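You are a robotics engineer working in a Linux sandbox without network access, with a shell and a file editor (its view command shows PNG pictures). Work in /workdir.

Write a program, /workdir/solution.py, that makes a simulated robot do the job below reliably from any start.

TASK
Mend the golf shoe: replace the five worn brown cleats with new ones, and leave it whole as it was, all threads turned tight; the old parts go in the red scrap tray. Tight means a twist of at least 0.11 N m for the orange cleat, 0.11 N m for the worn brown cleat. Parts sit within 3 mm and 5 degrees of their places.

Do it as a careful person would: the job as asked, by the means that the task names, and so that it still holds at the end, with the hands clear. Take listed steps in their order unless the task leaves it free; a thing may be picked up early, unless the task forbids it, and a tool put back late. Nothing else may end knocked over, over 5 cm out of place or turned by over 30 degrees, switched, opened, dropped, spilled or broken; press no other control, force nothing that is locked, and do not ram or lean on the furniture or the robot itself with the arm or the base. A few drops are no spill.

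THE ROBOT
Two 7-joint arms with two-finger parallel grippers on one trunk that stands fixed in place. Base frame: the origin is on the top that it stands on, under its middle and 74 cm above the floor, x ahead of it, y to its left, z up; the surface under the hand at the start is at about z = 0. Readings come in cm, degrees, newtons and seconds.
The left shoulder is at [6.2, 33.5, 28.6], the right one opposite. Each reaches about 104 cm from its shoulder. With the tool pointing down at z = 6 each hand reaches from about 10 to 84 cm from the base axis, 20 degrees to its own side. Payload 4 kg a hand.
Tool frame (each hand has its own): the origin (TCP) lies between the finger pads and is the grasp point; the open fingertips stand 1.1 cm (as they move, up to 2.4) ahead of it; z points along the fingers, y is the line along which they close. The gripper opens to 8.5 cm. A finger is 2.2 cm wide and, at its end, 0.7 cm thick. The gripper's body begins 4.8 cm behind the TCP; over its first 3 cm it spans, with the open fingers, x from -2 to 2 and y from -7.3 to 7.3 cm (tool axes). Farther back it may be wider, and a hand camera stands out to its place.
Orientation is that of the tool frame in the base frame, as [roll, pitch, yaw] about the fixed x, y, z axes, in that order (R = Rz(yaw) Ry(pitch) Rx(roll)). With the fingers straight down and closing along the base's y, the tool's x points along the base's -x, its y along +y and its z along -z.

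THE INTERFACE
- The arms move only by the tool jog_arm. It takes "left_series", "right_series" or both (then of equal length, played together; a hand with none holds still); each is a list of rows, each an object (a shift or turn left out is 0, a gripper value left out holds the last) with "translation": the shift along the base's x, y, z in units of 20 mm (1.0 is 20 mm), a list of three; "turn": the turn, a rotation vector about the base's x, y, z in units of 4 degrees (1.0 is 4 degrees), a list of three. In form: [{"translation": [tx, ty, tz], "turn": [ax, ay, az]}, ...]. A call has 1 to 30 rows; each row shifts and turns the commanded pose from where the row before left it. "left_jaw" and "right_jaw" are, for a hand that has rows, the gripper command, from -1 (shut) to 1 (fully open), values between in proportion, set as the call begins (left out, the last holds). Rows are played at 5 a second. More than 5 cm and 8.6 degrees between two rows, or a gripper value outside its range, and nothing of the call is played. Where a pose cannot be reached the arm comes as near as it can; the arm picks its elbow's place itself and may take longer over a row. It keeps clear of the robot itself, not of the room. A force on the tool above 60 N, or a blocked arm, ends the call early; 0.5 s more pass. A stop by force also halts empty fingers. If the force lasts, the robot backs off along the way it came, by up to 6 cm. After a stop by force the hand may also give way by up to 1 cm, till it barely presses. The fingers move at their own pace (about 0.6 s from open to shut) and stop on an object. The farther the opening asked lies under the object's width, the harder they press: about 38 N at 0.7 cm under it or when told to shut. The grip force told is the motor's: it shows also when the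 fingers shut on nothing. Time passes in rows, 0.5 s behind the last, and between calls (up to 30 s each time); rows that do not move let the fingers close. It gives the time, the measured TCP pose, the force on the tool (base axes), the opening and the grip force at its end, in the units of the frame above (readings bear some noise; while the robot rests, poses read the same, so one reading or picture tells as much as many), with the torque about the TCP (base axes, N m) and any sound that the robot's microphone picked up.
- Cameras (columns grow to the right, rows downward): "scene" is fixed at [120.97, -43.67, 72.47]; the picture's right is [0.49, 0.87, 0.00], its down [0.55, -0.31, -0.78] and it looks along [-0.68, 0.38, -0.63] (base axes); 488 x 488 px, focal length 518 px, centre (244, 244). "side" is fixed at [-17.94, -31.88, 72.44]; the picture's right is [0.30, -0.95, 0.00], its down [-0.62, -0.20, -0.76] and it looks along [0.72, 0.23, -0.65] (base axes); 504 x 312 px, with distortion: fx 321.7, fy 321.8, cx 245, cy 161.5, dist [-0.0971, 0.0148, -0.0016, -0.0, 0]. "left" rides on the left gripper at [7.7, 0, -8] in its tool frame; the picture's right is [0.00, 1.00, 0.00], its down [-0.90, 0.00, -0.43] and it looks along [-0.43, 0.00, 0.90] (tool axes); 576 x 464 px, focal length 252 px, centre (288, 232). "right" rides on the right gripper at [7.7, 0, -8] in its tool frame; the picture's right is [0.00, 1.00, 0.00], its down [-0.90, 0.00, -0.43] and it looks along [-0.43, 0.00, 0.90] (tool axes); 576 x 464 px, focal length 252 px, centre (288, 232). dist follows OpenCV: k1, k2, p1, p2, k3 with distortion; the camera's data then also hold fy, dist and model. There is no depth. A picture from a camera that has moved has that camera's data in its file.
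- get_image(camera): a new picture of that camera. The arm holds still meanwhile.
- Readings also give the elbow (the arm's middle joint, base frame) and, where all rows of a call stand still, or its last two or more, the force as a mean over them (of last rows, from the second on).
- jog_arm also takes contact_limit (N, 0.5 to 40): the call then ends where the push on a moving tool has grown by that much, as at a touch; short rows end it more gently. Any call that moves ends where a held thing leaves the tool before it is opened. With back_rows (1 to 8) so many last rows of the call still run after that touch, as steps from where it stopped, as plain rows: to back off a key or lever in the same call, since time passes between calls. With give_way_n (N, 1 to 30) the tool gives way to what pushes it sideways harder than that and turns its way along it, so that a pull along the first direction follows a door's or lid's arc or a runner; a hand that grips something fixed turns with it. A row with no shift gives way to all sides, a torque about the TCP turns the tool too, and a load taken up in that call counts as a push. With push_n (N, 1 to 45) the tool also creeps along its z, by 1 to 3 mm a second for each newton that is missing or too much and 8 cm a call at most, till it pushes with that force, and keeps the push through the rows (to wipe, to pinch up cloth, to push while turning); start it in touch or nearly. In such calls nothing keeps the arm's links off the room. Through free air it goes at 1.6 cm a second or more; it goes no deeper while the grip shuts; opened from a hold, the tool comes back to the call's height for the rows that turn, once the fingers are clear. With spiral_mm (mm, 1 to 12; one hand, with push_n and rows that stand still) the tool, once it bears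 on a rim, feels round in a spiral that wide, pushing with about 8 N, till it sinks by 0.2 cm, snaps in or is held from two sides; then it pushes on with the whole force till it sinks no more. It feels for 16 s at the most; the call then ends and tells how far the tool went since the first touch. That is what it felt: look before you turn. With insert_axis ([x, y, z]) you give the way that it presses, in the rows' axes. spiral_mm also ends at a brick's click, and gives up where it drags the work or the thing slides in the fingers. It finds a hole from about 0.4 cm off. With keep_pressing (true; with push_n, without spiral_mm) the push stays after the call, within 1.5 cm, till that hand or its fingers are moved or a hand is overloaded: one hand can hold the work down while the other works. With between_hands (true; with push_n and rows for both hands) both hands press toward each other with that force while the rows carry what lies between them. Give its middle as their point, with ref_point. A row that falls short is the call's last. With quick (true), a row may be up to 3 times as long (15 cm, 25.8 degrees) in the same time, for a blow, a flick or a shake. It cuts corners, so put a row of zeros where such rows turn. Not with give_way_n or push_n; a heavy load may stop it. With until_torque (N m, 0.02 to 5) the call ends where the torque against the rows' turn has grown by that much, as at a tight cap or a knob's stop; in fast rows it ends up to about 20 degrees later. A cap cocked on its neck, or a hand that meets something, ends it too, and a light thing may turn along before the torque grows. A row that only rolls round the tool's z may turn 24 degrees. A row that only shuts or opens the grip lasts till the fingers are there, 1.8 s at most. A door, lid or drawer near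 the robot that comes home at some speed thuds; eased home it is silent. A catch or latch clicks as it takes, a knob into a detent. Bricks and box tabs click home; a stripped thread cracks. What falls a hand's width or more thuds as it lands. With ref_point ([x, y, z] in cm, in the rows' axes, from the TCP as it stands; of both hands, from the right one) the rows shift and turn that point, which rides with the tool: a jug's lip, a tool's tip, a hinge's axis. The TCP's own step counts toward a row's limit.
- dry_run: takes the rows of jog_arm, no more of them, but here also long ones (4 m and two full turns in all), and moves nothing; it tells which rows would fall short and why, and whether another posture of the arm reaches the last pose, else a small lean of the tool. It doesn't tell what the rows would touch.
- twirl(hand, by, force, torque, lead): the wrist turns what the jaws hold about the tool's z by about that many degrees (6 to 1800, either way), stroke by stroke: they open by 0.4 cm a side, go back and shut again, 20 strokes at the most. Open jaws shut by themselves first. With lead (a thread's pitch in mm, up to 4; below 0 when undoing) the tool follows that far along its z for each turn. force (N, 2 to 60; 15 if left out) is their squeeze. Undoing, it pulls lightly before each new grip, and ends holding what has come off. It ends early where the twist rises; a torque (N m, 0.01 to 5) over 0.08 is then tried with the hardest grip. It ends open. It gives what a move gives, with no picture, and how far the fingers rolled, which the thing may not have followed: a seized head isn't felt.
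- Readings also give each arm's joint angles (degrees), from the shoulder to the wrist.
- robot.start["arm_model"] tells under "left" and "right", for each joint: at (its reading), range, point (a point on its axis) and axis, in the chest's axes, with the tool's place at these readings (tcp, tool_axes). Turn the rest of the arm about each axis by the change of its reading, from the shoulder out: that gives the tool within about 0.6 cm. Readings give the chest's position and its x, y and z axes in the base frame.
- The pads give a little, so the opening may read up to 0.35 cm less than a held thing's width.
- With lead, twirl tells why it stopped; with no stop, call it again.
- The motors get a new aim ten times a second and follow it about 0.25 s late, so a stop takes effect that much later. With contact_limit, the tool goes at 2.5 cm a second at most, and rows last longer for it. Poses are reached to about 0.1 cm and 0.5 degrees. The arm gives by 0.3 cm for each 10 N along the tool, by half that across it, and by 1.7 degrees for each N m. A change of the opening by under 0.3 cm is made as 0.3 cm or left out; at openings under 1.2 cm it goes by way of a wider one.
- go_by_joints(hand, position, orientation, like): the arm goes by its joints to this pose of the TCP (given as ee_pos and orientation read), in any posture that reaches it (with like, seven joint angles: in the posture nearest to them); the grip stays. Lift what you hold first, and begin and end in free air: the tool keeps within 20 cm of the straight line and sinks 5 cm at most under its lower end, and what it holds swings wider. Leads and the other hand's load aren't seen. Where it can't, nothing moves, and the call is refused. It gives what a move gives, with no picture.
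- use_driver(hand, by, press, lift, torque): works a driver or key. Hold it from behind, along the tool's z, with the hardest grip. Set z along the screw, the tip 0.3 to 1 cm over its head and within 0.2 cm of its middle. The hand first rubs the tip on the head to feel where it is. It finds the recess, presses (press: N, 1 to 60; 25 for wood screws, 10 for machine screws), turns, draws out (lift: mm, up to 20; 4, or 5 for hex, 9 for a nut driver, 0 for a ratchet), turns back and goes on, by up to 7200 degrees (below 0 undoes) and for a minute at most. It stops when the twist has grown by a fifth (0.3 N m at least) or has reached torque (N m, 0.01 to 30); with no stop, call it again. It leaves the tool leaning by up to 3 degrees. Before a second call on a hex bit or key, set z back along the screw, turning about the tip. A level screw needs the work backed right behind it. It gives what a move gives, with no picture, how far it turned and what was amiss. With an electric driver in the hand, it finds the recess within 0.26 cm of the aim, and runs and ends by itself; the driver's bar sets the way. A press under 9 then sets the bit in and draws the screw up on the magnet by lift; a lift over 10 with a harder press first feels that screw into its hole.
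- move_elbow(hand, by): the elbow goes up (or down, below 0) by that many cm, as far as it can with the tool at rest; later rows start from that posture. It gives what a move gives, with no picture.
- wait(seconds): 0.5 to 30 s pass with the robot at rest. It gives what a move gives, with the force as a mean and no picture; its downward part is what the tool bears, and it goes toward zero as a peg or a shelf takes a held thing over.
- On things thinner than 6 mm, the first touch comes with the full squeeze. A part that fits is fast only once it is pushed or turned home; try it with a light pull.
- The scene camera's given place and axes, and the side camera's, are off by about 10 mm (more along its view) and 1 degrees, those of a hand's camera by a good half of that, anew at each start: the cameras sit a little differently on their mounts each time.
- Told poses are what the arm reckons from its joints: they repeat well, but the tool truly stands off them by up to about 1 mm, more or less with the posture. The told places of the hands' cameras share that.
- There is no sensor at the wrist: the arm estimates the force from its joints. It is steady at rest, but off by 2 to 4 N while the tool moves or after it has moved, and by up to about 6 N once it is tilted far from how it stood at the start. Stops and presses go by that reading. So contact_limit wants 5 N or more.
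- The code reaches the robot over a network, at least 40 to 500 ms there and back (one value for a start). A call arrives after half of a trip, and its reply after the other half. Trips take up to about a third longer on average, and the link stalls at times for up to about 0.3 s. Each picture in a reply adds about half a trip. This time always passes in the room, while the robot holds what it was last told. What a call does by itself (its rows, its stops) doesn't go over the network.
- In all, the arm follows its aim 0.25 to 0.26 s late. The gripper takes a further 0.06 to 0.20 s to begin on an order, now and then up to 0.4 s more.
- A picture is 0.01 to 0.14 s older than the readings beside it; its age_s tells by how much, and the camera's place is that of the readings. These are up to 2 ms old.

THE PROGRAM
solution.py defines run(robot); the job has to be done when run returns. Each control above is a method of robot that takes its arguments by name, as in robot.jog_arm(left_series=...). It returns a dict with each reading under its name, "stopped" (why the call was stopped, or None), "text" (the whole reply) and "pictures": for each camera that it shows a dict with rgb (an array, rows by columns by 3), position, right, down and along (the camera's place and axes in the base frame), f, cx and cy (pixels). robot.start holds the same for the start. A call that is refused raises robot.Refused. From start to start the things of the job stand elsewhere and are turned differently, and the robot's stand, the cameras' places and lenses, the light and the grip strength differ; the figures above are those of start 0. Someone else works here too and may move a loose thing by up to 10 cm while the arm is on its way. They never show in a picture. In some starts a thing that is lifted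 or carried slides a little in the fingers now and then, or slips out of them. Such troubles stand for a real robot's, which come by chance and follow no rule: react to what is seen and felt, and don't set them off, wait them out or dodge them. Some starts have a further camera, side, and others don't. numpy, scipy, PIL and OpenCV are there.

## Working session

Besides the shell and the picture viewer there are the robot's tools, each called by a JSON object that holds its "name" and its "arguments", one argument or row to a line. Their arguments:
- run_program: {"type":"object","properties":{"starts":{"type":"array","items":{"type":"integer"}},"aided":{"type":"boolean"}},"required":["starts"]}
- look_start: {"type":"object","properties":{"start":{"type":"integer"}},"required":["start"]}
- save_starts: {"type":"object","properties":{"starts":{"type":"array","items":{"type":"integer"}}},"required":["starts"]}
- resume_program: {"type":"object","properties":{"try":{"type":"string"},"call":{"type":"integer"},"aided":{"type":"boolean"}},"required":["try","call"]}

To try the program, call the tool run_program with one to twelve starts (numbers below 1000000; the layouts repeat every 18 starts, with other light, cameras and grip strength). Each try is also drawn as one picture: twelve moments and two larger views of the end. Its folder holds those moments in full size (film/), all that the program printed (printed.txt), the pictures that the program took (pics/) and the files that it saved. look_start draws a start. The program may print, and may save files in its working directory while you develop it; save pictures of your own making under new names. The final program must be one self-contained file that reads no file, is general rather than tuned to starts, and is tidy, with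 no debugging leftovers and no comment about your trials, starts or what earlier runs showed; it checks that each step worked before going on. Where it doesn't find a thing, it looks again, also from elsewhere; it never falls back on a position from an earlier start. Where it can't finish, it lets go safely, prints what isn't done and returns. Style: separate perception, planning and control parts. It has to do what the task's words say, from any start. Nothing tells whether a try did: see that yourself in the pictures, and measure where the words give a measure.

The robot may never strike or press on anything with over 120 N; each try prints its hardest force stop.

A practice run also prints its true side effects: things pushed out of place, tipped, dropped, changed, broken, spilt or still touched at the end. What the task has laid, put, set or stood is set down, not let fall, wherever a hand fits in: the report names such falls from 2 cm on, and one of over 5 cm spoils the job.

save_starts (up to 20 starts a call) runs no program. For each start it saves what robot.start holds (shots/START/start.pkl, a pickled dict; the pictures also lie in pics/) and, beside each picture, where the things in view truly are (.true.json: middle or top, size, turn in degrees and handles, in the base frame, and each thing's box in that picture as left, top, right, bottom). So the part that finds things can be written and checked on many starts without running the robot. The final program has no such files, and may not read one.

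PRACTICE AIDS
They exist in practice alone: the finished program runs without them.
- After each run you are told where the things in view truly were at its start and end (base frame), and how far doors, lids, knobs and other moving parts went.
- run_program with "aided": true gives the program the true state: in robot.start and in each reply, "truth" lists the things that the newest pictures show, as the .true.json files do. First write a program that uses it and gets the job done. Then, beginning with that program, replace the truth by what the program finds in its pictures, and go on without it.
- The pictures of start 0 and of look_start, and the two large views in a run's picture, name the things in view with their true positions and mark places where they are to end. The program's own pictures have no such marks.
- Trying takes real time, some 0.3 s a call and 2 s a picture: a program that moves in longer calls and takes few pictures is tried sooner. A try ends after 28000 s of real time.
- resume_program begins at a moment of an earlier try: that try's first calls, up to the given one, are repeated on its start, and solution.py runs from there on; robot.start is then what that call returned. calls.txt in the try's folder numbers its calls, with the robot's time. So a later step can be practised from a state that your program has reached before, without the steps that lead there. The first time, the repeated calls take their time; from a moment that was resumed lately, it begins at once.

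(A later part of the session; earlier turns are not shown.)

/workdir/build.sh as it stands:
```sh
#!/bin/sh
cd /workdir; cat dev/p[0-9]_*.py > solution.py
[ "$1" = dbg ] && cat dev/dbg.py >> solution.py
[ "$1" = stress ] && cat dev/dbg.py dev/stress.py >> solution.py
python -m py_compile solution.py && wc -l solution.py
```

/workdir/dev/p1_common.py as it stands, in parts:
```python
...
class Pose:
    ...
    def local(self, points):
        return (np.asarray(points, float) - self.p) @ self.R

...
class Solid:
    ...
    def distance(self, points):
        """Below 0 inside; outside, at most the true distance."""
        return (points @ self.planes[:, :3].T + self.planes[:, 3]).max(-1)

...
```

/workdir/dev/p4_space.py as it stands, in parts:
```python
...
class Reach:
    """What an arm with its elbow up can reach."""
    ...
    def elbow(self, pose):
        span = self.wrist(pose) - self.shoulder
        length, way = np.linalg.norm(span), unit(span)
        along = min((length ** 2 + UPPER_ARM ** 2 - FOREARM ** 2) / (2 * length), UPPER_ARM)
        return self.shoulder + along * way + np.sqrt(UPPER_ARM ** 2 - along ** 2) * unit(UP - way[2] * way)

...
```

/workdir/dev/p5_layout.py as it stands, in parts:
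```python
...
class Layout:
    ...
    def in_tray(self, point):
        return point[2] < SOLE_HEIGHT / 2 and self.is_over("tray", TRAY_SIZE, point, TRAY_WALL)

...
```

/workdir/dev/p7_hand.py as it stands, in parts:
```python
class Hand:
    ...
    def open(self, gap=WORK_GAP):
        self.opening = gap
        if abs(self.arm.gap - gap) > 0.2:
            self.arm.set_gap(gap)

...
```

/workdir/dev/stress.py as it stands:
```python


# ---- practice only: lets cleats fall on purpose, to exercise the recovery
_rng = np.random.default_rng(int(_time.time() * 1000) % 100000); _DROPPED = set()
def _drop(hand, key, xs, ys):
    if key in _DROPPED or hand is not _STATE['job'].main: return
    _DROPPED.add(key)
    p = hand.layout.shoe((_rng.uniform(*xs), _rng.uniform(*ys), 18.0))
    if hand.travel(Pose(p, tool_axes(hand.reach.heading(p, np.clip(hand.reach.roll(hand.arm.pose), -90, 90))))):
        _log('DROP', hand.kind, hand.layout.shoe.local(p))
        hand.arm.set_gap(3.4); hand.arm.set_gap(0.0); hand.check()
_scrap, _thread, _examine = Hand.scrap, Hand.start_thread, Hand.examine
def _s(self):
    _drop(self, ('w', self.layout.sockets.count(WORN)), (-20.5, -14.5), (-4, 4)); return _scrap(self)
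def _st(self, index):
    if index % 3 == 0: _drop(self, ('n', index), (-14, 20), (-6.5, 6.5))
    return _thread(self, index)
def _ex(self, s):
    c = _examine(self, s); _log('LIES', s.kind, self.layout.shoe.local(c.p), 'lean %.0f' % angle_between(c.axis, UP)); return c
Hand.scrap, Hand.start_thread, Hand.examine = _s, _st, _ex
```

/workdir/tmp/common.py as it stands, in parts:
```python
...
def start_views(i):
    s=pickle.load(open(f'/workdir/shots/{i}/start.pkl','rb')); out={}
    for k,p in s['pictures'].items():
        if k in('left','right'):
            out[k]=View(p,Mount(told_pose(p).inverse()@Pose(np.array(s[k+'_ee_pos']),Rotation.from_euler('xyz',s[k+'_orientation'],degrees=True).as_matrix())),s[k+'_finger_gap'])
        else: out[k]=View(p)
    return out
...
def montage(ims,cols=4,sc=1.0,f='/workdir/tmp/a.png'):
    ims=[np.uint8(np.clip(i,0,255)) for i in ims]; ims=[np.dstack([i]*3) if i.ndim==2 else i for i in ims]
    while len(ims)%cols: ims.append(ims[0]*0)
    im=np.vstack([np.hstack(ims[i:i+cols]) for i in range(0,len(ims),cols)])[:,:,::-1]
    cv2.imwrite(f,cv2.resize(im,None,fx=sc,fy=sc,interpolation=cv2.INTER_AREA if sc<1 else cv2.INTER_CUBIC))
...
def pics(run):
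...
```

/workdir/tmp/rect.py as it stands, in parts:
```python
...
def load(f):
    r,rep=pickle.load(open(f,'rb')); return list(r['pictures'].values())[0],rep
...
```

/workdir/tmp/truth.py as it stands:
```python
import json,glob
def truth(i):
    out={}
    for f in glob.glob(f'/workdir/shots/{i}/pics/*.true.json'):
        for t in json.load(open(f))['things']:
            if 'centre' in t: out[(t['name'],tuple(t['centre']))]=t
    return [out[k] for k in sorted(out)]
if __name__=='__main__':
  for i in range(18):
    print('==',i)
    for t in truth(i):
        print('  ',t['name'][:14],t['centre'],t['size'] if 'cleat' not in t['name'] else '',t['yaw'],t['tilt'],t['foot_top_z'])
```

{"name": "run_program", "arguments": {
  "starts": [1012,1009,2,7,11,14,16,9],
  "aided": true
}}

```text
start 1012: the program ran to its end; ended at 2209 s after 1243 calls; force stops 0; side effects: cleat worn was dropped, not set down; cleat worn was dropped, not set down; cleat worn was dropped, not set down; cleat worn was dropped, not set down; picture: runs/020_start1012/film.png
truly, at the start (base frame, cm): orange cleat middle [54.8, 5.2, 0.7], turned -171.0 degrees; orange cleat middle [75.8, -11.5, 0.7], turned -3.0 degrees; orange cleat middle [47.0, -6.6, 12.7], turned 0.0 degrees; orange cleat middle [60.7, -17.7, 2.0], turned -124.0 degrees; orange cleat middle [47.4, 5.4, 0.7], turned 143.0 degrees; orange cleat middle [85.7, -2.6, 0.7], turned -153.0 degrees; orange cleat middle [57.4, -3.5, 12.7], turned 0.0 degrees; worn brown cleat middle [33.8, -5.7, 12.7], turned 0.0 degrees; worn brown cleat middle [33.8, -1.3, 12.7], turned 0.0 degrees; worn brown cleat middle [47.0, -0.4, 12.7], turned 0.0 degrees; worn brown cleat middle [52.5, -6.7, 12.7], turned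 0.0 degrees; worn brown cleat middle [52.5, -0.3, 12.7], turned 0.0 degrees; red scrap tray top [15.0, -3.5, 0.4], turned 0.0 degrees; leaflet middle [35.0, 22.9, 13.3], turned 7.0 degrees; white cleat holder middle [65.4, -13.7, 0.9], turned 14.0 degrees
truly, at the end (base frame, cm): 
Setback: the cleat has slipped out of the fingers
Setback: the cleat has slipped out of the fingers
Setback: the cleat has slipped out of the fingers
Setback: the arm was stopped: stopped in row 12 (left hand): the arm was blocked (upper arm on something outside); the commanded pose is now the measured one
Setback: the arm was stopped: stopped in row 21 (left hand): the arm was blocked (upper arm on something outside); the commanded pose is now the measured one
Setback: the cleat has slipped out of the fingers
Setback: the cleat has slipped out of the fingers
Setback: the arm was stopped: stopped in row 5 (left hand): the arm was blocked (upper arm on something outside); the commanded pose is now the measured one
Setback: the cleat has slipped out of the fingers
Setback: the cleat has slipped out of the fingers
Setback: the cleat has slipped out of the fingers
Setback: the arm was stopped: stopped in row 5 (left hand): the arm was blocked (upper arm on something outside); the commanded pose is now the measured one
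Setback: no way to a bare place
Setback: no way to a bare place
Setback: no way to a bare place
Setback: no way to a bare place
Setback: no way to a bare place
Setback: no way to a bare place
Setback: no way to a bare place
Setback: no way to a bare place
Setback: no way to a bare place
Setback: no way to a bare place
Setback: no way to a bare place
Setback: no way to a bare place
Setback: no way to a bare place
Setback: no way to a bare place
Setback: no way to a bare place
Setback: no way to a bare place
Setback: no way to a bare place
Setback: no way to a bare place
Setback: no way to a bare place
Setback: no way to a bare place
Setback: no way to a bare place
Setback: no way to a bare place
Setback: no way to a bare place
Setback: no way to a bare place
Setback: no way to a bare place
Setback: no way to a bare place
Setback: no way to a bare place
Setback: no way to a bare place
Setback: no way to a bare place
Stopping: Unfinished('too many setbacks')
Not done - empty sockets: 1; worn cleats not seen in the tray: 4
calls 1243 pics 296 sim 2209s real 2236s cpu 339s

start 1009: the program ran to its end; ended at 1863 s after 865 calls; force stops 0; side effects: none; picture: runs/020_start1009/film.png
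truly, at the start (base frame, cm): orange cleat middle [23.2, 8.9, 0.7], turned 125.0 degrees; orange cleat middle [23.2, 16.1, 0.7], turned 123.0 degrees; orange cleat middle [48.0, 6.6, 12.7], turned -180.0 degrees; orange cleat middle [32.0, -4.4, 0.7], turned -122.0 degrees; orange cleat middle [50.3, -8.0, 0.7], turned -50.0 degrees; orange cleat middle [32.5, 3.8, 0.7], turned 1.0 degrees; orange cleat middle [37.6, 3.5, 12.7], turned -180.0 degrees; worn brown cleat middle [61.2, 5.7, 12.7], turned -180.0 degrees; worn brown cleat middle [61.2, 1.3, 12.7], turned -180.0 degrees; worn brown cleat middle [48.0, 0.4, 12.7], turned -180.0 degrees; worn brown cleat middle [42.5, 6.7, 12.7], turned -180.0 degrees; worn brown cleat middle [42.5, 0.3, 12.7], turned -180.0 degrees; red scrap tray top [80.0, 3.5, 0.4], turned -180.0 degrees; leaflet middle [59.7, -22.4, 13.3], turned 180.0 degrees; white cleat holder middle [19.0, 2.1, 0.9], turned 179.0 degrees
truly, at the end (base frame, cm): orange cleat middle [42.5, 6.7, 12.7], turned -15.0 degrees; orange cleat middle [42.5, 0.3, 12.7], turned -71.0 degrees; orange cleat middle [48.0, 6.6, 12.7], turned -180.0 degrees; orange cleat middle [61.2, 5.7, 12.7], turned 107.0 degrees; orange cleat middle [61.2, 1.3, 12.7], turned 99.0 degrees; orange cleat middle [48.0, 0.4, 12.7], turned -106.0 degrees; orange cleat middle [37.6, 3.5, 12.7], turned -180.0 degrees; worn brown cleat middle [75.6, 3.2, 1.1], turned -33.0 degrees; worn brown cleat middle [80.1, 0.7, 1.1], turned -20.0 degrees; worn brown cleat middle [84.0, 3.3, 1.1], turned 137.0 degrees; worn brown cleat middle [79.8, 5.8, 1.6], turned -148.0 degrees; worn brown cleat middle [75.6, 5.7, 1.1], turned -31.0 degrees; red scrap tray top [80.3, 3.4, 0.4], turned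 -180.0 degrees
Setback: the cleat has slipped out of the fingers
Setback: the cleat could not be made out where it was seen
Setback: the cleat could not be made out where it was seen
Setback: the cleat has slipped out of the fingers
Setback: the cleat has moved
Setback: the cleat has slipped out of the fingers
Setback: the cleat has slipped out of the fingers
Setback: the cleat has slipped out of the fingers
Setback: the cleat has slipped out of the fingers
Setback: the cleat could not be made out where it was seen
Setback: the cleat has slipped out of the fingers
Setback: the fingers met something on their way to the cleat
Done: all cleats are new and tight, the worn ones are in the tray.
calls 865 pics 160 sim 1862s real 1875s cpu 241s

start 2: the program ran to its end; ended at 2367 s after 1240 calls; force stops 1, the hardest at 70 N; side effects: cleat worn on the floor; cleat worn was dropped, not set down; cleat worn was dropped, not set down; picture: runs/020_start2/film.png
truly, at the start (base frame, cm): orange cleat middle [45.9, -12.9, 0.7], turned 134.0 degrees; orange cleat middle [81.9, 7.7, 0.7], turned -19.0 degrees; orange cleat middle [52.0, -6.6, 12.7], turned 0.0 degrees; orange cleat middle [72.3, -12.2, 0.7], turned -81.0 degrees; orange cleat middle [46.0, 4.2, 0.7], turned 145.0 degrees; orange cleat middle [67.6, -9.6, 0.7], turned -89.0 degrees; orange cleat middle [62.4, -3.5, 12.7], turned 0.0 degrees; worn brown cleat middle [38.8, -5.7, 12.7], turned 0.0 degrees; worn brown cleat middle [38.8, -1.3, 12.7], turned 0.0 degrees; worn brown cleat middle [52.0, -0.4, 12.7], turned 0.0 degrees; worn brown cleat middle [57.5, -6.7, 12.7], turned 0.0 degrees; worn brown cleat middle [57.5, -0.3, 12.7], turned 0.0 degrees; red scrap tray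 top [20.0, -3.5, 0.4], turned 0.0 degrees; leaflet middle [41.1, 21.0, 13.3], turned -4.0 degrees; red scrap tray middle [20.0, -3.5, 1.5], turned 0.0 degrees
truly, at the end (base frame, cm): orange cleat middle [38.8, -5.7, 12.7], turned 61.0 degrees; orange cleat middle [57.5, -0.3, 12.7], turned 166.0 degrees; orange cleat middle [52.0, -6.6, 12.7], turned 0.0 degrees; orange cleat middle [57.5, -6.7, 12.7], turned 17.0 degrees; orange cleat middle [38.8, -1.3, 12.7], turned 50.0 degrees; orange cleat middle [52.0, -0.4, 12.7], turned -156.0 degrees; orange cleat middle [62.4, -3.5, 12.7], turned 0.0 degrees; worn brown cleat middle [16.6, -4.6, 1.1], turned -35.0 degrees; worn brown cleat middle [24.0, -1.3, 1.1], turned 116.0 degrees; worn brown cleat middle [20.1, -1.5, 1.1], turned -104.0 degrees; worn brown cleat middle [22.2, -6.1, 1.1], turned 63.0 degrees; worn brown cleat middle [133.7, 15.4, -72.8], turned -99.0 degrees; red scrap tray top [20.0, -3.5, 0.4], turned 0.0 degrees
Setback: the cleat has slipped out of the fingers
Setback: the cleat has slipped out of the fingers
Setback: the cleat has slipped out of the fingers
Setback: the cleat has slipped out of the fingers
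Setback: the cleat has slipped out of the fingers
Setback: the cleat has slipped out of the fingers
Setback: the cleat has slipped out of the fingers
Setback: the arm was stopped: stopped in row 29 (left hand): the arm was blocked (upper arm on something outside); the commanded pose is now the measured one
Setback: the arm was stopped: stopped in row 4 (left hand): the force on the tool passed its limit at 70 N (the readings are from after the stop); the commanded pose is now the measured one
Setback: the arm was stopped: stopped in row 2 (left hand): the held thing left the tool; the commanded pose is now the measured one
Setback: the cleat has slipped out of the fingers
Not done - worn cleats not seen in the tray: 1
calls 1240 pics 270 sim 2366s real 2273s cpu 264s

start 7: the program ran to its end; ended at 2006 s after 904 calls; force stops 0; side effects: none; picture: runs/020_start7/film.png
truly, at the start (base frame, cm): orange cleat middle [89.1, 2.2, 0.7], turned -54.0 degrees; orange cleat middle [58.9, -15.0, 0.7], turned -79.0 degrees; orange cleat middle [52.0, -6.6, 12.7], turned 0.0 degrees; orange cleat middle [72.4, -10.9, 0.7], turned -7.0 degrees; orange cleat middle [82.4, -16.4, 0.7], turned 119.0 degrees; orange cleat middle [91.8, -3.5, 0.7], turned 56.0 degrees; orange cleat middle [62.4, -3.5, 12.7], turned 0.0 degrees; worn brown cleat middle [38.8, -5.7, 12.7], turned 0.0 degrees; worn brown cleat middle [38.8, -1.3, 12.7], turned 0.0 degrees; worn brown cleat middle [52.0, -0.4, 12.7], turned 0.0 degrees; worn brown cleat middle [57.5, -6.7, 12.7], turned 0.0 degrees; worn brown cleat middle [57.5, -0.3, 12.7], turned 0.0 degrees; red scrap tray top [20.0, -3.5, 0.4], turned 0.0 degrees; leaflet middle [59.6, 17.6, 13.3], turned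 4.0 degrees; red scrap tray middle [20.0, -3.5, 1.5], turned 0.0 degrees
truly, at the end (base frame, cm): orange cleat middle [57.5, -6.7, 12.7], turned 117.0 degrees; orange cleat middle [38.8, -5.7, 12.7], turned 100.0 degrees; orange cleat middle [52.0, -6.6, 12.7], turned 0.0 degrees; orange cleat middle [38.8, -1.3, 12.7], turned -83.0 degrees; orange cleat middle [52.0, -0.4, 12.7], turned -134.0 degrees; orange cleat middle [57.5, -0.3, 12.7], turned -108.0 degrees; orange cleat middle [62.4, -3.5, 12.7], turned 0.0 degrees; worn brown cleat middle [24.5, -0.9, 1.1], turned 69.0 degrees; worn brown cleat middle [16.1, -1.1, 1.1], turned 8.0 degrees; worn brown cleat middle [20.1, -1.2, 1.1], turned -21.0 degrees; worn brown cleat middle [22.9, -5.4, 1.1], turned -115.0 degrees; worn brown cleat middle [17.9, -5.7, 1.1], turned 129.0 degrees; red scrap tray top [20.0, -3.4, 0.4], turned 0.0 degrees
Setback: the cleat has slipped out of the fingers
Setback: the cleat has slipped out of the fingers
Setback: the cleat has slipped out of the fingers
Setback: the cleat has slipped out of the fingers
Setback: the cleat has slipped out of the fingers
Setback: the cleat has slipped out of the fingers
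Setback: the cleat has slipped out of the fingers
Setback: the cleat has slipped out of the fingers
Setback: the cleat has moved
Setback: the fingers met something on their way to the cleat
Setback: no way to the cleat
Setback: no way to a bare place
Done: all cleats are new and tight, the worn ones are in the tray.
calls 903 pics 165 sim 2006s real 2010s cpu 267s

start 11: the program ran to its end; ended at 1622 s after 830 calls; force stops 0; side effects: none; picture: runs/020_start11/film.png
truly, at the start (base frame, cm): orange cleat middle [94.0, 4.2, 0.7], turned 43.0 degrees; orange cleat middle [54.6, 5.2, 0.7], turned -172.0 degrees; orange cleat middle [57.0, -6.6, 12.7], turned 0.0 degrees; orange cleat middle [96.6, -4.2, 0.7], turned 29.0 degrees; orange cleat middle [85.6, 8.4, 0.7], turned -159.0 degrees; orange cleat middle [65.6, 3.2, 0.7], turned 85.0 degrees; orange cleat middle [67.4, -3.5, 12.7], turned 0.0 degrees; worn brown cleat middle [43.8, -5.7, 12.7], turned 0.0 degrees; worn brown cleat middle [43.8, -1.3, 12.7], turned 0.0 degrees; worn brown cleat middle [57.0, -0.4, 12.7], turned 0.0 degrees; worn brown cleat middle [62.5, -6.7, 12.7], turned 0.0 degrees; worn brown cleat middle [62.5, -0.3, 12.7], turned 0.0 degrees; red scrap tray top [25.0, -3.5, 0.4], turned 0.0 degrees; leaflet middle [59.6, 28.8, 13.3], turned 4.0 degrees; red scrap tray middle [25.0, -3.5, 1.5], turned 0.0 degrees
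truly, at the end (base frame, cm): orange cleat middle [62.5, -6.7, 12.7], turned -170.0 degrees; orange cleat middle [43.8, -5.7, 12.7], turned 110.0 degrees; orange cleat middle [57.0, -6.6, 12.7], turned 0.0 degrees; orange cleat middle [62.5, -0.3, 12.7], turned -149.0 degrees; orange cleat middle [57.0, -0.4, 12.7], turned 9.0 degrees; orange cleat middle [43.8, -1.3, 12.7], turned 132.0 degrees; orange cleat middle [67.4, -3.5, 12.7], turned 0.0 degrees; worn brown cleat middle [29.6, -6.2, 1.1], turned 94.0 degrees; worn brown cleat middle [23.0, -1.0, 1.1], turned -87.0 degrees; worn brown cleat middle [27.0, -3.6, 1.1], turned 6.0 degrees; worn brown cleat middle [20.5, -6.2, 1.1], turned -129.0 degrees; worn brown cleat middle [24.0, -5.9, 1.6], turned 149.0 degrees; red scrap tray top [25.0, -3.5, 0.4], turned 0.0 degrees
Setback: the cleat has slipped out of the fingers
Setback: the cleat has slipped out of the fingers
Setback: the cleat has slipped out of the fingers
Setback: the cleat has moved
Setback: the cleat has slipped out of the fingers
Setback: the cleat has slipped out of the fingers
Setback: the cleat has slipped out of the fingers
Setback: the cleat has slipped out of the fingers
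Done: all cleats are new and tight, the worn ones are in the tray.
calls 830 pics 150 sim 1622s real 1618s cpu 168s

start 14: the program ran to its end; ended at 1937 s after 1114 calls; force stops 1, the hardest at 70 N; side effects: cleat worn on the floor; cleat worn was dropped, not set down; cleat worn was dropped, not set down; cleat worn was dropped, not set down; cleat worn was dropped, not set down; cleat worn was dropped, not set down; picture: runs/020_start14/film.png
truly, at the start (base frame, cm): orange cleat middle [59.9, -13.9, 0.7], turned 38.0 degrees; orange cleat middle [88.1, 0.2, 0.7], turned -37.0 degrees; orange cleat middle [52.0, -6.6, 12.7], turned 0.0 degrees; orange cleat middle [77.1, 7.4, 0.7], turned 3.0 degrees; orange cleat middle [73.2, -3.9, 0.7], turned -16.0 degrees; orange cleat middle [55.4, 7.6, 0.7], turned -152.0 degrees; orange cleat middle [62.4, -3.5, 12.7], turned 0.0 degrees; worn brown cleat middle [38.8, -5.7, 12.7], turned 0.0 degrees; worn brown cleat middle [38.8, -1.3, 12.7], turned 0.0 degrees; worn brown cleat middle [52.0, -0.4, 12.7], turned 0.0 degrees; worn brown cleat middle [57.5, -6.7, 12.7], turned 0.0 degrees; worn brown cleat middle [57.5, -0.3, 12.7], turned 0.0 degrees; red scrap tray top [20.0, -3.5, 0.4], turned 0.0 degrees; leaflet middle [55.9, 24.2, 13.3], turned -4.0 degrees; red scrap tray middle [20.0, -3.5, 1.5], turned 0.0 degrees
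truly, at the end (base frame, cm): 
truly, parts that move: putt counter reset key slides from 0 (shut) to 3 (open) mm: -0 at the start, -0 to -0 on the way, -0 at the end; putt return power switch turns from 0 (shut) to 50 (open) degrees: -0 at the start, -0 to -0 on the way, -0 at the end
Setback: the cleat has slipped out of the fingers
Setback: the arm was stopped: stopped in row 6 (left hand): the force on the tool passed its limit at 70 N (the readings are from after the stop); the commanded pose is now the measured one
Setback: the cleat has slipped out of the fingers
Setback: the cleat has slipped out of the fingers
Setback: the cleat has slipped out of the fingers
Setback: the cleat has slipped out of the fingers
Setback: the cleat has slipped out of the fingers
Setback: the cleat has slipped out of the fingers
Setback: the cleat has slipped out of the fingers
Not done - worn cleats not seen in the tray: 5
calls 1114 pics 212 sim 1937s real 1936s cpu 245s

start 16: the program ran to its end; ended at 1370 s after 782 calls; force stops 0; side effects: none; picture: runs/020_start16/film.png
truly, at the start (base frame, cm): orange cleat middle [51.7, -14.2, 0.7], turned 17.0 degrees; orange cleat middle [65.5, -14.3, 0.7], turned -61.0 degrees; orange cleat middle [52.0, -6.6, 12.7], turned 0.0 degrees; orange cleat middle [79.0, 6.1, 0.7], turned 104.0 degrees; orange cleat middle [47.1, -12.3, 0.7], turned 90.0 degrees; orange cleat middle [91.4, -4.7, 0.7], turned -17.0 degrees; orange cleat middle [62.4, -3.5, 12.7], turned 0.0 degrees; worn brown cleat middle [38.8, -5.7, 12.7], turned 0.0 degrees; worn brown cleat middle [38.8, -1.3, 12.7], turned 0.0 degrees; worn brown cleat middle [52.0, -0.4, 12.7], turned 0.0 degrees; worn brown cleat middle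 [57.5, -6.7, 12.7], turned 0.0 degrees; worn brown cleat middle [57.5, -0.3, 12.7], turned 0.0 degrees; red scrap tray top [20.0, -3.5, 0.4], turned 0.0 degrees; leaflet middle [41.0, 24.7, 13.3], turned 16.0 degrees; red scrap tray middle [20.0, -3.5, 1.5], turned 0.0 degrees
truly, at the end (base frame, cm): orange cleat middle [38.8, -1.3, 12.7], turned -45.0 degrees; orange cleat middle [52.0, -0.4, 12.7], turned 9.0 degrees; orange cleat middle [52.0, -6.6, 12.7], turned 0.0 degrees; orange cleat middle [57.5, -6.7, 12.7], turned -90.0 degrees; orange cleat middle [38.8, -5.7, 12.7], turned -146.0 degrees; orange cleat middle [57.5, -0.3, 12.7], turned 167.0 degrees; orange cleat middle [62.4, -3.5, 12.7], turned 0.0 degrees; worn brown cleat middle [24.2, -1.4, 1.6], turned -90.0 degrees; worn brown cleat middle [14.8, -0.4, 1.6], turned 125.0 degrees; worn brown cleat middle [21.9, -5.8, 1.1], turned -78.0 degrees; worn brown cleat middle [19.2, -1.0, 1.1], turned 96.0 degrees; worn brown cleat middle [18.2, -6.9, 1.1], turned 38.0 degrees; red scrap tray top [20.0, -3.5, 0.4], turned 0.0 degrees
Setback: the cleat has slipped out of the fingers
Setback: the cleat has slipped out of the fingers
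Setback: the cleat has slipped out of the fingers
Setback: the cleat has slipped out of the fingers
Setback: the cleat has slipped out of the fingers
Setback: the cleat has slipped out of the fingers
Setback: the cleat has slipped out of the fingers
Setback: the cleat has slipped out of the fingers
Done: all cleats are new and tight, the worn ones are in the tray.
calls 782 pics 139 sim 1370s real 1419s cpu 155s

start 9: the program ran to its end; ended at 1687 s after 952 calls; force stops 0; side effects: cleat worn was dropped, not set down; cleat worn was dropped, not set down; cleat worn was dropped, not set down; cleat worn was dropped, not set down; cleat worn was dropped, not set down; picture: runs/020_start9/film.png
truly, at the start (base frame, cm): orange cleat middle [92.9, -3.0, 0.7], turned -62.0 degrees; orange cleat middle [76.4, 8.8, 0.7], turned -13.0 degrees; orange cleat middle [52.0, -6.6, 12.7], turned 0.0 degrees; orange cleat middle [73.8, -13.9, 0.7], turned -180.0 degrees; orange cleat middle [54.7, -14.5, 0.7], turned -149.0 degrees; orange cleat middle [82.3, 4.8, 0.7], turned -68.0 degrees; orange cleat middle [62.4, -3.5, 12.7], turned 0.0 degrees; worn brown cleat middle [38.8, -5.7, 12.7], turned 0.0 degrees; worn brown cleat middle [38.8, -1.3, 12.7], turned 0.0 degrees; worn brown cleat middle [52.0, -0.4, 12.7], turned 0.0 degrees; worn brown cleat middle [57.5, -6.7, 12.7], turned 0.0 degrees; worn brown cleat middle [57.5, -0.3, 12.7], turned 0.0 degrees; red scrap tray top [20.0, -3.5, 0.4], turned 0.0 degrees; leaflet middle [52.0, 27.5, 13.3], turned 6.0 degrees; red scrap tray middle [20.0, -3.5, 1.5], turned 0.0 degrees
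truly, at the end (base frame, cm): orange cleat middle [57.5, -0.3, 12.7], turned 126.0 degrees; orange cleat middle [52.0, -0.4, 12.7], turned 108.0 degrees; orange cleat middle [52.0, -6.6, 12.7], turned 0.0 degrees; orange cleat middle [38.8, -1.3, 12.7], turned 4.0 degrees; orange cleat middle [38.8, -5.7, 12.7], turned 100.0 degrees; orange cleat middle [57.5, -6.7, 12.7], turned -121.0 degrees; orange cleat middle [62.4, -3.5, 12.7], turned 0.0 degrees; worn brown cleat middle [29.8, -9.1, 0.7], turned 58.0 degrees; worn brown cleat middle [32.9, -7.8, 0.7], turned -83.0 degrees; worn brown cleat middle [67.2, -7.2, 1.2], turned -132.0 degrees; worn brown cleat middle [36.8, 11.1, 0.7], turned -29.0 degrees; worn brown cleat middle [31.8, -1.6, 0.7], turned -29.0 degrees; red scrap tray top [20.0, -3.5, 0.4], turned 0.0 degrees
Setback: the cleat has slipped out of the fingers
Setback: the fingers met something on their way to the cleat
Setback: the fingers met something on their way to the cleat
Setback: the fingers met something on their way to the cleat
Setback: the fingers met something on their way to the cleat
Setback: the cleat has slipped out of the fingers
Setback: the cleat has slipped out of the fingers
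Setback: the cleat has slipped out of the fingers
Setback: the cleat has slipped out of the fingers
Setback: the cleat has slipped out of the fingers
Setback: the cleat has slipped out of the fingers
Not done - worn cleats not seen in the tray: 5
calls 952 pics 187 sim 1687s real 1684s cpu 200s
```

```bash
cd /workdir
for s in 1012 2 14 9; do echo == $s; grep -E "DROP|LIES|stopped|! |> pick|> unwind|> search|> park" runs/020_start$s/debug.txt | grep -v "! fetch" | grep -v "! set_down\|! put_aside" | sed 's/  */ /g; s/; the commanded pose.*//' | cut -c1-135 | head -48; done
```

```text
== 1012
 3 4s > park 
 91 164s DROP worn [-15.51 2.51 18. ]
 95 178s > unwind <[32.6 3.32 39.57] ax[ 0. 0. -1.] y54>
 110 203s LIES worn [-14.79 6.66 0.9 ] lean 0
 110 203s > pick <[30.15 3.1 0.96] ax[ 0. -0. 1.] y137> worn 3.60
 127 234s stopped: stopped in row 12 (right hand): the force on the tool changed by as much as was asked
 138 253s LIES new [2.4 8.88 0.9 ] lean 0
 138 253s > pick <[47.35 5.28 0.96] ax[-0. -0. 1.] y83> new 3.60
 153 283s stopped: stopped in row 9 (right hand): the force on the tool changed by as much as was asked
 163 297s DROP new [-3.42 2.91 18. ]
 176 310s LIES new [-3.66 2.72 13.4 ] lean 0
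 176 310s > pick <[41.27 -0.87 13.46] ax[-0. -0. 1.] y109> new 3.60
 190 336s stopped: stopped in row 11 (right hand): the force on the tool changed by as much as was asked
 243 431s DROP worn [-18.18 -2.64 18. ]
 253 442s > search worn
 337 596s > park 
 411 730s stopped: stopped in row 12 (left hand): the arm was blocked (upper arm on something outside)
 411 730s ! search Trouble('the arm was stopped: stopped in row 12 (left hand): the arm was blocked (upper arm on something outside)
 412 730s > search worn
 412 730s > park 
 502 870s > park 
 561 980s stopped: stopped in row 21 (left hand): the arm was blocked (upper arm on something outside)
 561 980s ! search Trouble('the arm was stopped: stopped in row 21 (left hand): the arm was blocked (upper arm on something outside)
 562 980s > search worn
 562 980s > park 
 648 1150s > park 
 712 1274s > park 
 721 1292s LIES new [9.78 8.73 0.9 ] lean 0
 721 1292s > park 
 732 1324s LIES new [9.79 8.69 0.9 ] lean 0
 732 1324s > pick <[54.71 5.25 0.95] ax[ 0. -0. 1.] y128> new 3.60
 747 1348s stopped: stopped in row 11 (left hand): the force on the tool changed by as much as was asked
 750 1353s > park 
 758 1372s LIES new [17.66 11.25 0.9 ] lean 0
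 758 1372s > pick <[62.61 7.62 0.96] ax[-0. 0. 1.] y129> new 3.60
 773 1406s stopped: stopped in row 11 (right hand): the force on the tool changed by as much as was asked
 836 1516s DROP worn [-16.14 1.27 18. ]
 853 1534s LIES new [ 15.66 -14.19 2.25] lean 0
 853 1534s > pick <[ 60.56 -17.82 2.31] ax[-0. -0. 1.] y116> new 3.60
 865 1555s DROP new [ 8.08 -5.38 18. ]
 884 1579s LIES new [ 8.69 -7.94 0.45] lean 180
 884 1579s > park 
 897 1607s LIES new [ 8.72 -7.93 0.45] lean 180
 897 1607s > pick <[ 53.61 -11.36 0.5 ] ax[-0. -0. -1.] y-138> new 3.60
 899 1613s stopped: stopped in row 5 (left hand): the arm was blocked (upper arm on something outside)
 899 1613s ! pick Trouble('the arm was stopped: stopped in row 5 (left hand): the arm was blocked (upper arm on something outside)
 900 1613s > park 
 912 1637s LIES new [30.77 -8. 0.45] lean 180
== 2
 2 2s > park 
 117 212s DROP worn [-19.82 -0.23 18. ]
 135 237s LIES new [-4.11 -9.38 0.9 ] lean 0
 135 237s > pick <[ 46. -12.86 0.99] ax[0. 0. 1.] y135> new 3.60
 150 263s stopped: stopped in row 10 (right hand): the force on the tool changed by as much as was asked
 160 279s DROP new [-8.72 -1.15 18. ]
 173 294s LIES new [-8.52 -1.24 13.4 ] lean 0
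 173 294s > pick <[41.57 -4.74 13.49] ax[ 0. -0. 1.] y115> new 3.60
 188 326s stopped: stopped in row 9 (right hand): the force on the tool changed by as much as was asked
 199 349s stopped: stopped in row 11 (right hand): the force on the tool changed by as much as was asked
 252 467s DROP worn [-15.63 2.15 18. ]
 270 495s LIES worn [-18.77 2.86 0.45] lean 180
 270 495s > pick <[31.31 -0.65 0.54] ax[-0. 0. -1.] y-91> worn 3.60
 287 529s stopped: stopped in row 14 (right hand): the force on the tool changed by as much as was asked
 297 545s LIES new [-4.01 7.73 0.9 ] lean 0
 297 545s > pick <[46.07 4.24 0.99] ax[ 0. -0. 1.] y85> new 3.60
 312 581s stopped: stopped in row 8 (right hand): the force on the tool changed by as much as was asked
 325 607s stopped: stopped in row 7 (right hand): the force on the tool changed by as much as was asked
 370 698s DROP worn [-17.68 -0.41 18. ]
 380 710s > search worn
 400 739s LIES worn [-19.76 -2.85 0.9 ] lean 0
 400 739s > pick <[30.34 -6.36 0.99] ax[ 0. -0. 1.] y141> worn 3.60
 418 787s stopped: stopped in row 12 (right hand): the force on the tool changed by as much as was asked
 428 806s LIES new [17.59 -6.13 0.9 ] lean 0
 428 806s > pick <[67.69 -9.59 0.99] ax[-0. -0. 1.] y91> new 3.60
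 443 835s stopped: stopped in row 10 (right hand): the force on the tool changed by as much as was asked
 453 849s DROP new [ 0.89 -4.99 18. ]
 469 870s LIES new [ -4.97 -17.5 0.9 ] lean 0
 469 870s > pick <[ 45.14 -20.99 0.99] ax[ 0. -0. 1.] y101> new 3.60
 484 903s stopped: stopped in row 7 (right hand): the force on the tool changed by as much as was asked
 528 993s DROP worn [-19.16 -2.42 18. ]
 546 1020s LIES worn [-20.49 -2.57 0.9 ] lean 0
 546 1020s > pick <[29.61 -6.08 0.99] ax[ 0. -0. 1.] y121> worn 3.60
 564 1071s stopped: stopped in row 10 (right hand): the force on the tool changed by as much as was asked
 573 1086s LIES new [22.3 -8.73 0.9 ] lean 0
 573 1086s > pick <[ 72.4 -12.17 0.99] ax[-0. 0. 1.] y98> new 3.60
 588 1120s stopped: stopped in row 8 (right hand): the force on the tool changed by as much as was asked
 644 1225s DROP worn [-15.63 -0.06 18. ]
 654 1236s > search worn
 751 1434s > park 
 837 1620s stopped: stopped in row 29 (left hand): the arm was blocked (upper arm on something outside)
 837 1620s ! search Trouble('the arm was stopped: stopped in row 29 (left hand): the arm was blocked (upper arm on something outside)
 838 1620s > search worn
 838 1620s > park 
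 929 1786s > park 
 963 1852s stopped: stopped in row 4 (left hand): the force on the tool passed its limit at 70 N (the readings are from after the 
 963 1852s ! search Trouble('the arm was stopped: stopped in row 4 (left hand): the force on the tool passed its limit at 70 N (the rea
 964 1854s stopped: stopped in row 3 (left hand): the held thing left the tool
== 14
 3 4s > park 
 99 175s DROP worn [-14.98 -1.63 18. ]
 109 186s > search worn
 226 342s > park 
 316 555s stopped: stopped in row 6 (left hand): the force on the tool passed its limit at 70 N (the readings are from after the 
 316 555s ! search Trouble('the arm was stopped: stopped in row 6 (left hand): the force on the tool passed its limit at 70 N (the read
 317 555s > search worn
 317 555s > park 
 445 722s > park 
 508 858s > park 
 516 876s LIES new [ 9.9 -10.43 0.9 ] lean 0
 516 876s > pick <[ 59.83 -13.87 0.94] ax[0. 0. 1.] y99> new 3.60
 531 902s stopped: stopped in row 10 (right hand): the force on the tool changed by as much as was asked
 541 915s DROP new [ 3.96 -5.6 18. ]
 561 943s LIES new [ 3.73 -7.99 0.45] lean 180
 561 943s > pick <[ 53.65 -11.43 0.49] ax[-0. -0. -1.] y-114> new 3.60
 578 980s stopped: stopped in row 11 (right hand): the force on the tool changed by as much as was asked
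 592 1006s stopped: stopped in row 11 (right hand): the force on the tool changed by as much as was asked
 602 1021s stopped: stopped in row 12 (right hand): the held thing left the tool
 603 1022s ! start_thread Trouble('the cleat has slipped out of the fingers')
 617 1036s LIES new [ 0.51 -17.44 0.9 ] lean 0
 617 1036s > pick <[ 50.43 -20.88 0.94] ax[-0. -0. 1.] y97> new 3.60
 631 1061s stopped: stopped in row 10 (right hand): the force on the tool changed by as much as was asked
 675 1146s DROP worn [-16.62 0.95 18. ]
 693 1171s LIES new [ 5.37 11.09 0.9 ] lean 0
 693 1171s > pick <[55.31 7.65 0.94] ax[-0. -0. 1.] y88> new 3.60
 709 1203s stopped: stopped in row 11 (right hand): the force on the tool changed by as much as was asked
 721 1221s stopped: stopped in row 8 (right hand): the force on the tool changed by as much as was asked
 774 1320s DROP worn [-14.65 -1.64 18. ]
 795 1357s LIES new [23.14 -0.42 0.45] lean 180
 795 1357s > pick <[73.07 -3.86 0.49] ax[-0. -0. -1.] y-135> new 3.60
 811 1390s stopped: stopped in row 12 (right hand): the force on the tool changed by as much as was asked
 838 1442s stopped: stopped in row 11 (right hand): the force on the tool changed by as much as was asked
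 848 1458s DROP new [ 5.33 -4.11 18. ]
 866 1484s LIES new [ 5.38 -4.08 13.44] lean 24
 866 1484s > pick <[55.31 -7.52 13.47] ax[-0.38 -0.15 0.91] y107> new 3.60
 881 1512s stopped: stopped in row 10 (right hand): the force on the tool changed by as much as was asked
 893 1533s stopped: stopped in row 10 (right hand): the force on the tool changed by as much as was asked
 937 1622s DROP worn [-19.91 -2.64 18. ]
 955 1643s LIES new [27.09 10.85 0.9 ] lean 0
 955 1643s > pick <[77.02 7.41 0.94] ax[ 0. -0. 1.] y123> new 3.60
 971 1675s stopped: stopped in row 11 (right hand): the force on the tool changed by as much as was asked
 984 1700s stopped: stopped in row 12 (right hand): the force on the tool changed by as much as was asked
1028 1787s DROP worn [-19.16 -0.48 18. ]
1046 1813s LIES new [38.03 3.68 0.9 ] lean 0
1046 1813s > pick <[87.96 0.23 0.94] ax[0. 0. 1.] y83> new 3.60
1063 1848s stopped: stopped in row 12 (right hand): the force on the tool changed by as much as was asked
1077 1875s stopped: stopped in row 6 (right hand): the force on the tool changed by as much as was asked
== 9
 3 4s > park 
 101 178s DROP worn [-18.23 -3.72 18. ]
 111 188s > search worn
 131 215s LIES worn [-20.21 -4.44 1.28] lean 85
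 131 215s > pick <[29.85 -7.99 1.33] ax[ 0.28 -0.96 0.08] y-170> worn 3.20
 138 235s stopped: stopped in row 11 (right hand): the force on the tool changed by as much as was asked
 139 236s stopped: stopped in row 3 (right hand): the force on the tool changed by as much as was asked
 139 236s ! pick Trouble('the fingers met something on their way to the cleat')
 149 251s LIES worn [-20.26 -4.41 1.27] lean 87
 149 251s > pick <[29.8 -7.96 1.32] ax[ 0.29 -0.96 0.05] y-167> worn 3.20
 156 270s stopped: stopped in row 11 (right hand): the force on the tool changed by as much as was asked
 157 271s stopped: stopped in row 3 (right hand): the force on the tool changed by as much as was asked
 157 271s ! pick Trouble('the fingers met something on their way to the cleat')
 159 274s > park 
 186 315s LIES worn [-20.26 -4.39 1.28] lean 86
 186 315s > pick <[29.69 -7.97 1.33] ax[ 0.27 -0.96 0.07] y-170> worn 3.20
 192 328s stopped: stopped in row 12 (left hand): the force on the tool changed by as much as was asked
 193 330s stopped: stopped in row 3 (left hand): the force on the tool changed by as much as was asked
 193 330s ! pick Trouble('the fingers met something on their way to the cleat')
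 195 332s > park 
 205 354s LIES worn [-20.25 -4.42 1.28] lean 86
 205 354s > pick <[29.81 -7.97 1.33] ax[ 0.28 -0.96 0.06] y-168> worn 3.20
 212 373s stopped: stopped in row 12 (right hand): the force on the tool changed by as much as was asked
 213 374s stopped: stopped in row 3 (right hand): the force on the tool changed by as much as was asked
 213 374s ! pick Trouble('the fingers met something on their way to the cleat')
 215 377s > search worn
 302 515s > park 
 387 678s > park 
 396 704s LIES new [ 4.7 -10.99 0.9 ] lean 0
 396 704s > pick <[ 54.76 -14.56 0.95] ax[0. 0. 1.] y90> new 3.60
 411 731s stopped: stopped in row 11 (right hand): the force on the tool changed by as much as was asked
 421 744s stopped: stopped in row 9 (right hand): the held thing left the tool
 439 765s LIES new [ -2.76 -14.61 0.45] lean 180
 439 765s > pick <[ 47.3 -18.17 0.5 ] ax[ 0. 0. -1.] y-96> new 3.60
 454 793s stopped: stopped in row 10 (right hand): the force on the tool changed by as much as was asked
 467 816s stopped: stopped in row 10 (right hand): the force on the tool changed by as much as was asked
 481 841s stopped: stopped in row 9 (right hand): the force on the tool changed by as much as was asked
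 493 862s stopped: stopped in row 8 (right hand): the force on the tool changed by as much as was asked
 546 959s DROP worn [-18.33 -3.46 18. ]
 563 981s LIES new [ 23.8 -10.37 0.9 ] lean 0
 563 981s > pick <[ 73.86 -13.95 0.95] ax[ 0. -0. 1.] y120> new 3.60
 579 1018s stopped: stopped in row 8 (right hand): the force on the tool changed by as much as was asked
 637 1132s DROP worn [-15.62 -0.38 18. ]
 656 1163s LIES new [26.36 12.34 0.9 ] lean 0
 656 1163s > pick <[76.43 8.76 0.95] ax[0. 0. 1.] y108> new 3.60
 671 1188s stopped: stopped in row 11 (right hand): the force on the tool changed by as much as was asked
 681 1204s DROP new [ 3.11 -4.8 18. ]
 697 1224s LIES new [ 19.78 -26.25 1.27] lean 87
```

```bash
cd /workdir; export OMP_NUM_THREADS=1; for a in "1012 405 413" "1012 556 562" "1012 893 901" "2 833 839" "2 958 967" "14 310 318"; do set -- $a; echo == $a; awk -v a=$2 -v b=$3 '$1>=a && $1<=b' runs/020_start$1/debug.txt | sed 's/  */ /g; s/\[(.*//' | cut -c1-150; done; echo; awk '$1>=912 && $1<=1250' runs/020_start1012/debug.txt | grep -v "pic \|find_" | sed 's/  */ /g' | cut -c1-150 | grep -n "no way to a bare" | head -1
cat > tmp/t37.py <<'E'
exec(open('/workdir/tmp/common.py').read())
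for s in ('1012','2','14'):
    view,L=pics('020_start'+s); seen={}
    for i,P in enumerate(view.P):
        for t in P[6] or []:
            if 'centre' in t and ('worn' in t['name'] and not L.in_tray(np.array(t['centre'])) and t['centre'][2]<10 or not any(k in t['name'] for k in('cleat','tray','leaflet'))):
                seen.setdefault((t['name'],tuple(np.round(t['centre']).astype(int).tolist()),t.get('tilt')),[]).append(i)
    print(s,L.shoe.p,{k:v.p.round(0) for k,v in L.places.items()})
    for k,v in seen.items(): print('  ',k,L.shoe.local(k[1]).round(0),len(v),v[0],v[-1])
E
timeout 300 python tmp/t37.py | cut -c1-200
```

```text
== 1012 405 413
 406 718s pic 90 [10.37 54.85 21.36] gap 3.55 
 407 718s dry: left hand would fall short: row 11, 12, 13, 14, 15, 16, 17, 18 (row 11: joint 6 at its end (1 is at the shoulder); short by 4.8 cm and 
 408 718s dry: left hand would fall short: row 13, 14, 15, 16, 17 (row 13: joint 6 at its end (1 is at the shoulder); short by 2.4 cm and 3.0 degrees;
 411 730s stopped: stopped in row 12 (left hand): the arm was blocked (upper arm on something outside); the commanded pose is now
 411 730s ! search Trouble('the arm was stopped: stopped in row 12 (left hand): the arm was blocked (upper arm on something outside); the commanded po
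 411 730s ! fetch Trouble('the arm was stopped: stopped in row 12 (left hand): the arm was blocked (upper arm on something outside); the commanded pos
 411 730s > recover 
 412 730s pic 91 [ 22.77 -42.44 14.91] gap 3.55 
 412 730s > fetch worn
 412 730s > search worn
 412 730s > park 
 413 730s dry: left hand would fall short: row 17, 18, 19, 20 (row 17: joint 6 at its end (1 is at the shoulder); short by 3.2 cm and 4.0 degrees; ano
== 1012 556 562
 558 967s pic 132 [73.26 58.97 18.5 ] gap 3.55 
 561 980s stopped: stopped in row 21 (left hand): the arm was blocked (upper arm on something outside); the commanded pose is now
 561 980s ! search Trouble('the arm was stopped: stopped in row 21 (left hand): the arm was blocked (upper arm on something outside); the commanded po
 561 980s ! fetch Trouble('the arm was stopped: stopped in row 21 (left hand): the arm was blocked (upper arm on something outside); the commanded pos
 561 980s > recover 
 562 980s pic 133 [ 54.34 -50.51 14.63] gap 3.55 
 562 980s > fetch worn
 562 980s > search worn
 562 980s > park 
== 1012 893 901
 894 1604s pic 210 [ 45.73 -14.3 5.06] gap 3.55 []
 894 1604s < find_cleat [ 53.25 -11.5 0.9 ] new -> (<[ 53.61 -11.36 0.5 ] ax[-0. -0. -1.] y-138> 0.87) [0.7]
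 897 1607s pic 211 [ 47.23 -16.76 9.95] gap 3.55 []
 897 1607s < find_cleat [ 53.5 -11.5 0.9] new -> (<[ 53.61 -11.34 0.49] ax[-0. -0. -1.] y-139> 0.87) [0.8]
 897 1607s < find_cleat [ 53.5 -11.5 0.9] new -> (<[ 53.62 -11.36 0.48] ax[-0. -0. -1.] y-139> 0.86) [0.7]
 897 1607s < examine -> <[ 53.61 -11.36 0.5 ] ax[-0. -0. -1.] y-138> [5.3]
 897 1607s LIES new [ 8.72 -7.93 0.45] lean 180
 897 1607s > pick <[ 53.61 -11.36 0.5 ] ax[-0. -0. -1.] y-138> new 3.60
 899 1613s stopped: stopped in row 5 (left hand): the arm was blocked (upper arm on something outside); the commanded pose is now 
 899 1613s ! pick Trouble('the arm was stopped: stopped in row 5 (left hand): the arm was blocked (upper arm on something outside); the commanded pose
 899 1613s ! fetch Trouble('the arm was stopped: stopped in row 5 (left hand): the arm was blocked (upper arm on something outside); the commanded pos
 899 1613s > recover 
 900 1613s pic 212 [ 49.65 -15.42 5.52] gap 3.55 []
 900 1613s > fetch new
 900 1613s > park 
== 2 833 839
 835 1611s pic 160 [ 39.65 -56.57 16.97] gap 3.56 
 837 1620s stopped: stopped in row 29 (left hand): the arm was blocked (upper arm on something outside); the commanded pose is now
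 837 1620s ! search Trouble('the arm was stopped: stopped in row 29 (left hand): the arm was blocked (upper arm on something outside); the commanded p
 837 1620s ! fetch Trouble('the arm was stopped: stopped in row 29 (left hand): the arm was blocked (upper arm on something outside); the commanded po
 837 1620s > recover 
 838 1620s pic 161 [ 93.15 -15.16 20.6 ] gap 3.56 
 838 1620s > fetch worn
 838 1620s > search worn
 838 1620s > park 
== 2 958 967
 958 1837s pic 197 [ 5.79 -19.68 21.04] gap 3.56 
 961 1851s travel left <[41.06 69. 20.95] ax[ 0.3 -0. -0.95] y-0> False [41.12 68.93 23.32] [-34.2 23.2 28.1 96.9 -31.4 55.6 75.8]
 963 1852s stopped: stopped in row 4 (left hand): the force on the tool passed its limit at 70 N (the readings are from after the 
 963 1852s ! search Trouble('the arm was stopped: stopped in row 4 (left hand): the force on the tool passed its limit at 70 N (the readings are from 
 963 1852s ! fetch Trouble('the arm was stopped: stopped in row 4 (left hand): the force on the tool passed its limit at 70 N (the readings are from a
 963 1852s > recover 
 964 1854s stopped: stopped in row 3 (left hand): the held thing left the tool; the commanded pose is now the measured one
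 965 1854s pic 198 [41.44 68.63 23.46] gap 3.37 
 965 1854s > fetch worn
 965 1854s > search worn
 965 1854s > park 
 967 1856s stopped: stopped in row 2 (left hand): the held thing left the tool; the commanded pose is now the measured one
 967 1856s ! park Trouble('the arm was stopped: stopped in row 2 (left hand): the held thing left the tool; the commanded pose is now the measured one
 967 1856s ! search Trouble('the arm was stopped: stopped in row 2 (left hand): the held thing left the tool; the commanded pose is now the measured o
 967 1856s ! fetch Trouble('the arm was stopped: stopped in row 2 (left hand): the held thing left the tool; the commanded pose is now the measured on
 967 1856s > recover 
== 14 310 318
 310 538s pic 68 [ 78.9 -35.1 16.86] gap 3.55 
 314 553s pic 69 [29.46 68.76 20.86] gap 3.55 
 316 555s stopped: stopped in row 6 (left hand): the force on the tool passed its limit at 70 N (the readings are from after the 
 316 555s ! search Trouble('the arm was stopped: stopped in row 6 (left hand): the force on the tool passed its limit at 70 N (the readings are from a
 316 555s ! fetch Trouble('the arm was stopped: stopped in row 6 (left hand): the force on the tool passed its limit at 70 N (the readings are from af
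 316 555s > recover 
 317 555s pic 70 [36.76 70.41 20.45] gap 3.69 
 317 555s > fetch worn
 317 555s > search worn
 317 555s > park 

165:1201 2152s ! set_down Trouble('no way to a bare place')
1012 [44.91 -3.41  0.05] {'leaflet': array([35., 14.,  0.]), 'holder': array([ 65., -14.,   0.]), 'tray': array([15., -3.,  0.])}
   ('worn brown cleat', (30, 3, 1), 0) [-15.   6.   1.] 7 17 23
   ('worn brown cleat', (30, -5, 1), 88) [-15.  -2.   1.] 160 43 202
   ('worn brown cleat', (24, 4, 1), 180) [-21.   7.   1.] 7 196 202
2 [50.09 -3.48  0.09] {'leaflet': array([43., 14.,  0.]), 'holder': array([78., -3.,  0.]), 'tray': array([20., -4.,  0.])}
   ('worn brown cleat', (31, -1, 1), 180) [-19.   3.   1.] 7 44 50
   ('worn brown cleat', (30, -6, 1), 0) [-20.  -2.   1.] 16 62 95
   ('worn brown cleat', (124, -43, -72), 113) [ 74. -40. -72.] 1 107 107
   ('worn brown cleat', (132, 2, -73), 90) [ 82.   5. -73.] 1 108 108
   ('worn brown cleat', (134, 15, -73), 90) [ 84.  18. -73.] 161 109 269
14 [49.93 -3.43  0.04] {'leaflet': array([55., 15.,  0.]), 'holder': array([ 78., -11.,   0.]), 'tray': array([20., -3.,  0.])}
   ('worn brown cleat', (56, -105, -73), 90) [   6. -102.  -73.] 1 19 19
   ('worn brown cleat', (58, -120, -73), 90) [   8. -117.  -73.] 163 20 182
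   ('putt counter reset key', (43, 74, 9), None) [-7. 77.  9.] 29 69 97
   ('putt return power switch', (58, 74, 9), None) [ 8. 77.  9.] 5 69 97
   ('worn brown cleat', (37, -2, 1), 180) [-13.   1.   1.] 40 143 182
   ('worn brown cleat', (33, -6, 1), 180) [-17.  -3.   1.] 26 157 182
```

```bash
cd /workdir; export OMP_NUM_THREADS=1; cat > tmp/t38.py <<'E'
exec(open('/workdir/tmp/common.py').read())
ims=[]
for s,idx in (('2',(198,)),('14',(69,70))):
    view,L=pics('020_start'+s)
    ims+=[cv2.resize(view(i).rgb,(384,310)) for i in idx]
for i in (0,1,2,4,10,14,7,11,16):
    s=pickle.load(open(f'/workdir/shots/{i}/start.pkl','rb')); im=cv2.resize(s['pictures']['scene']['rgb'],(384,310),interpolation=cv2.INTER_AREA); cv2.putText(im,str(i),(4,18),0,0.7,(255,255,0),2); ims.append(im)
montage(ims,4,1)
# model of the upper arm at the blocks
for s,i in (('1012',91),('1012',133),('1012',212),('2',161)):
    view,L=pics('020_start'+s); v=view(i); R=Reach(np.array([6.2,33.5,28.6])); e=R.elbow(v.tool)
    pts=R.shoulder+np.outer(np.linspace(0,1,11),e-R.shoulder)
    print(s,i,v.tool.p,'elbow',e,L.place_solids['leaflet'][0].distance(pts).round(1))
names={}
for i in range(36):
    for t in truth(i):
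        if not any(k in t['name'] for k in('cleat','tray','leaflet')): names.setdefault(t['name'],[]).append((i,np.round(t.get('centre',[0])).tolist()))
print(names)
E
timeout 300 python tmp/t38.py | cut -c1-900
```

```text
1012 91 [ 24.46 -42.09  15.56] elbow [27.77  0.19 42.59] [ 9.5  6.1  4.1  5.5  6.9  9.9 13.8 17.8 21.7 25.6 29.6]
1012 133 [ 54.37 -50.36  14.57] elbow [31.19  0.9  37.74] [ 9.5  6.   3.1  4.   5.1  8.8 12.5 16.2 20.  23.7 27.4]
1012 212 [ 49.51 -15.36   5.58] elbow [19.7  -5.9  34.61] [ 9.5  5.6  2.5  3.1  6.1 10.  14.  17.9 21.9 25.9 29.8]
2 161 [ 93.04 -15.3   20.65] elbow [43.28 16.09 38.24] [15.2 11.5  7.7  4.2  5.2  6.1  7.1  8.3 10.3 12.3 14.3]
{}
```

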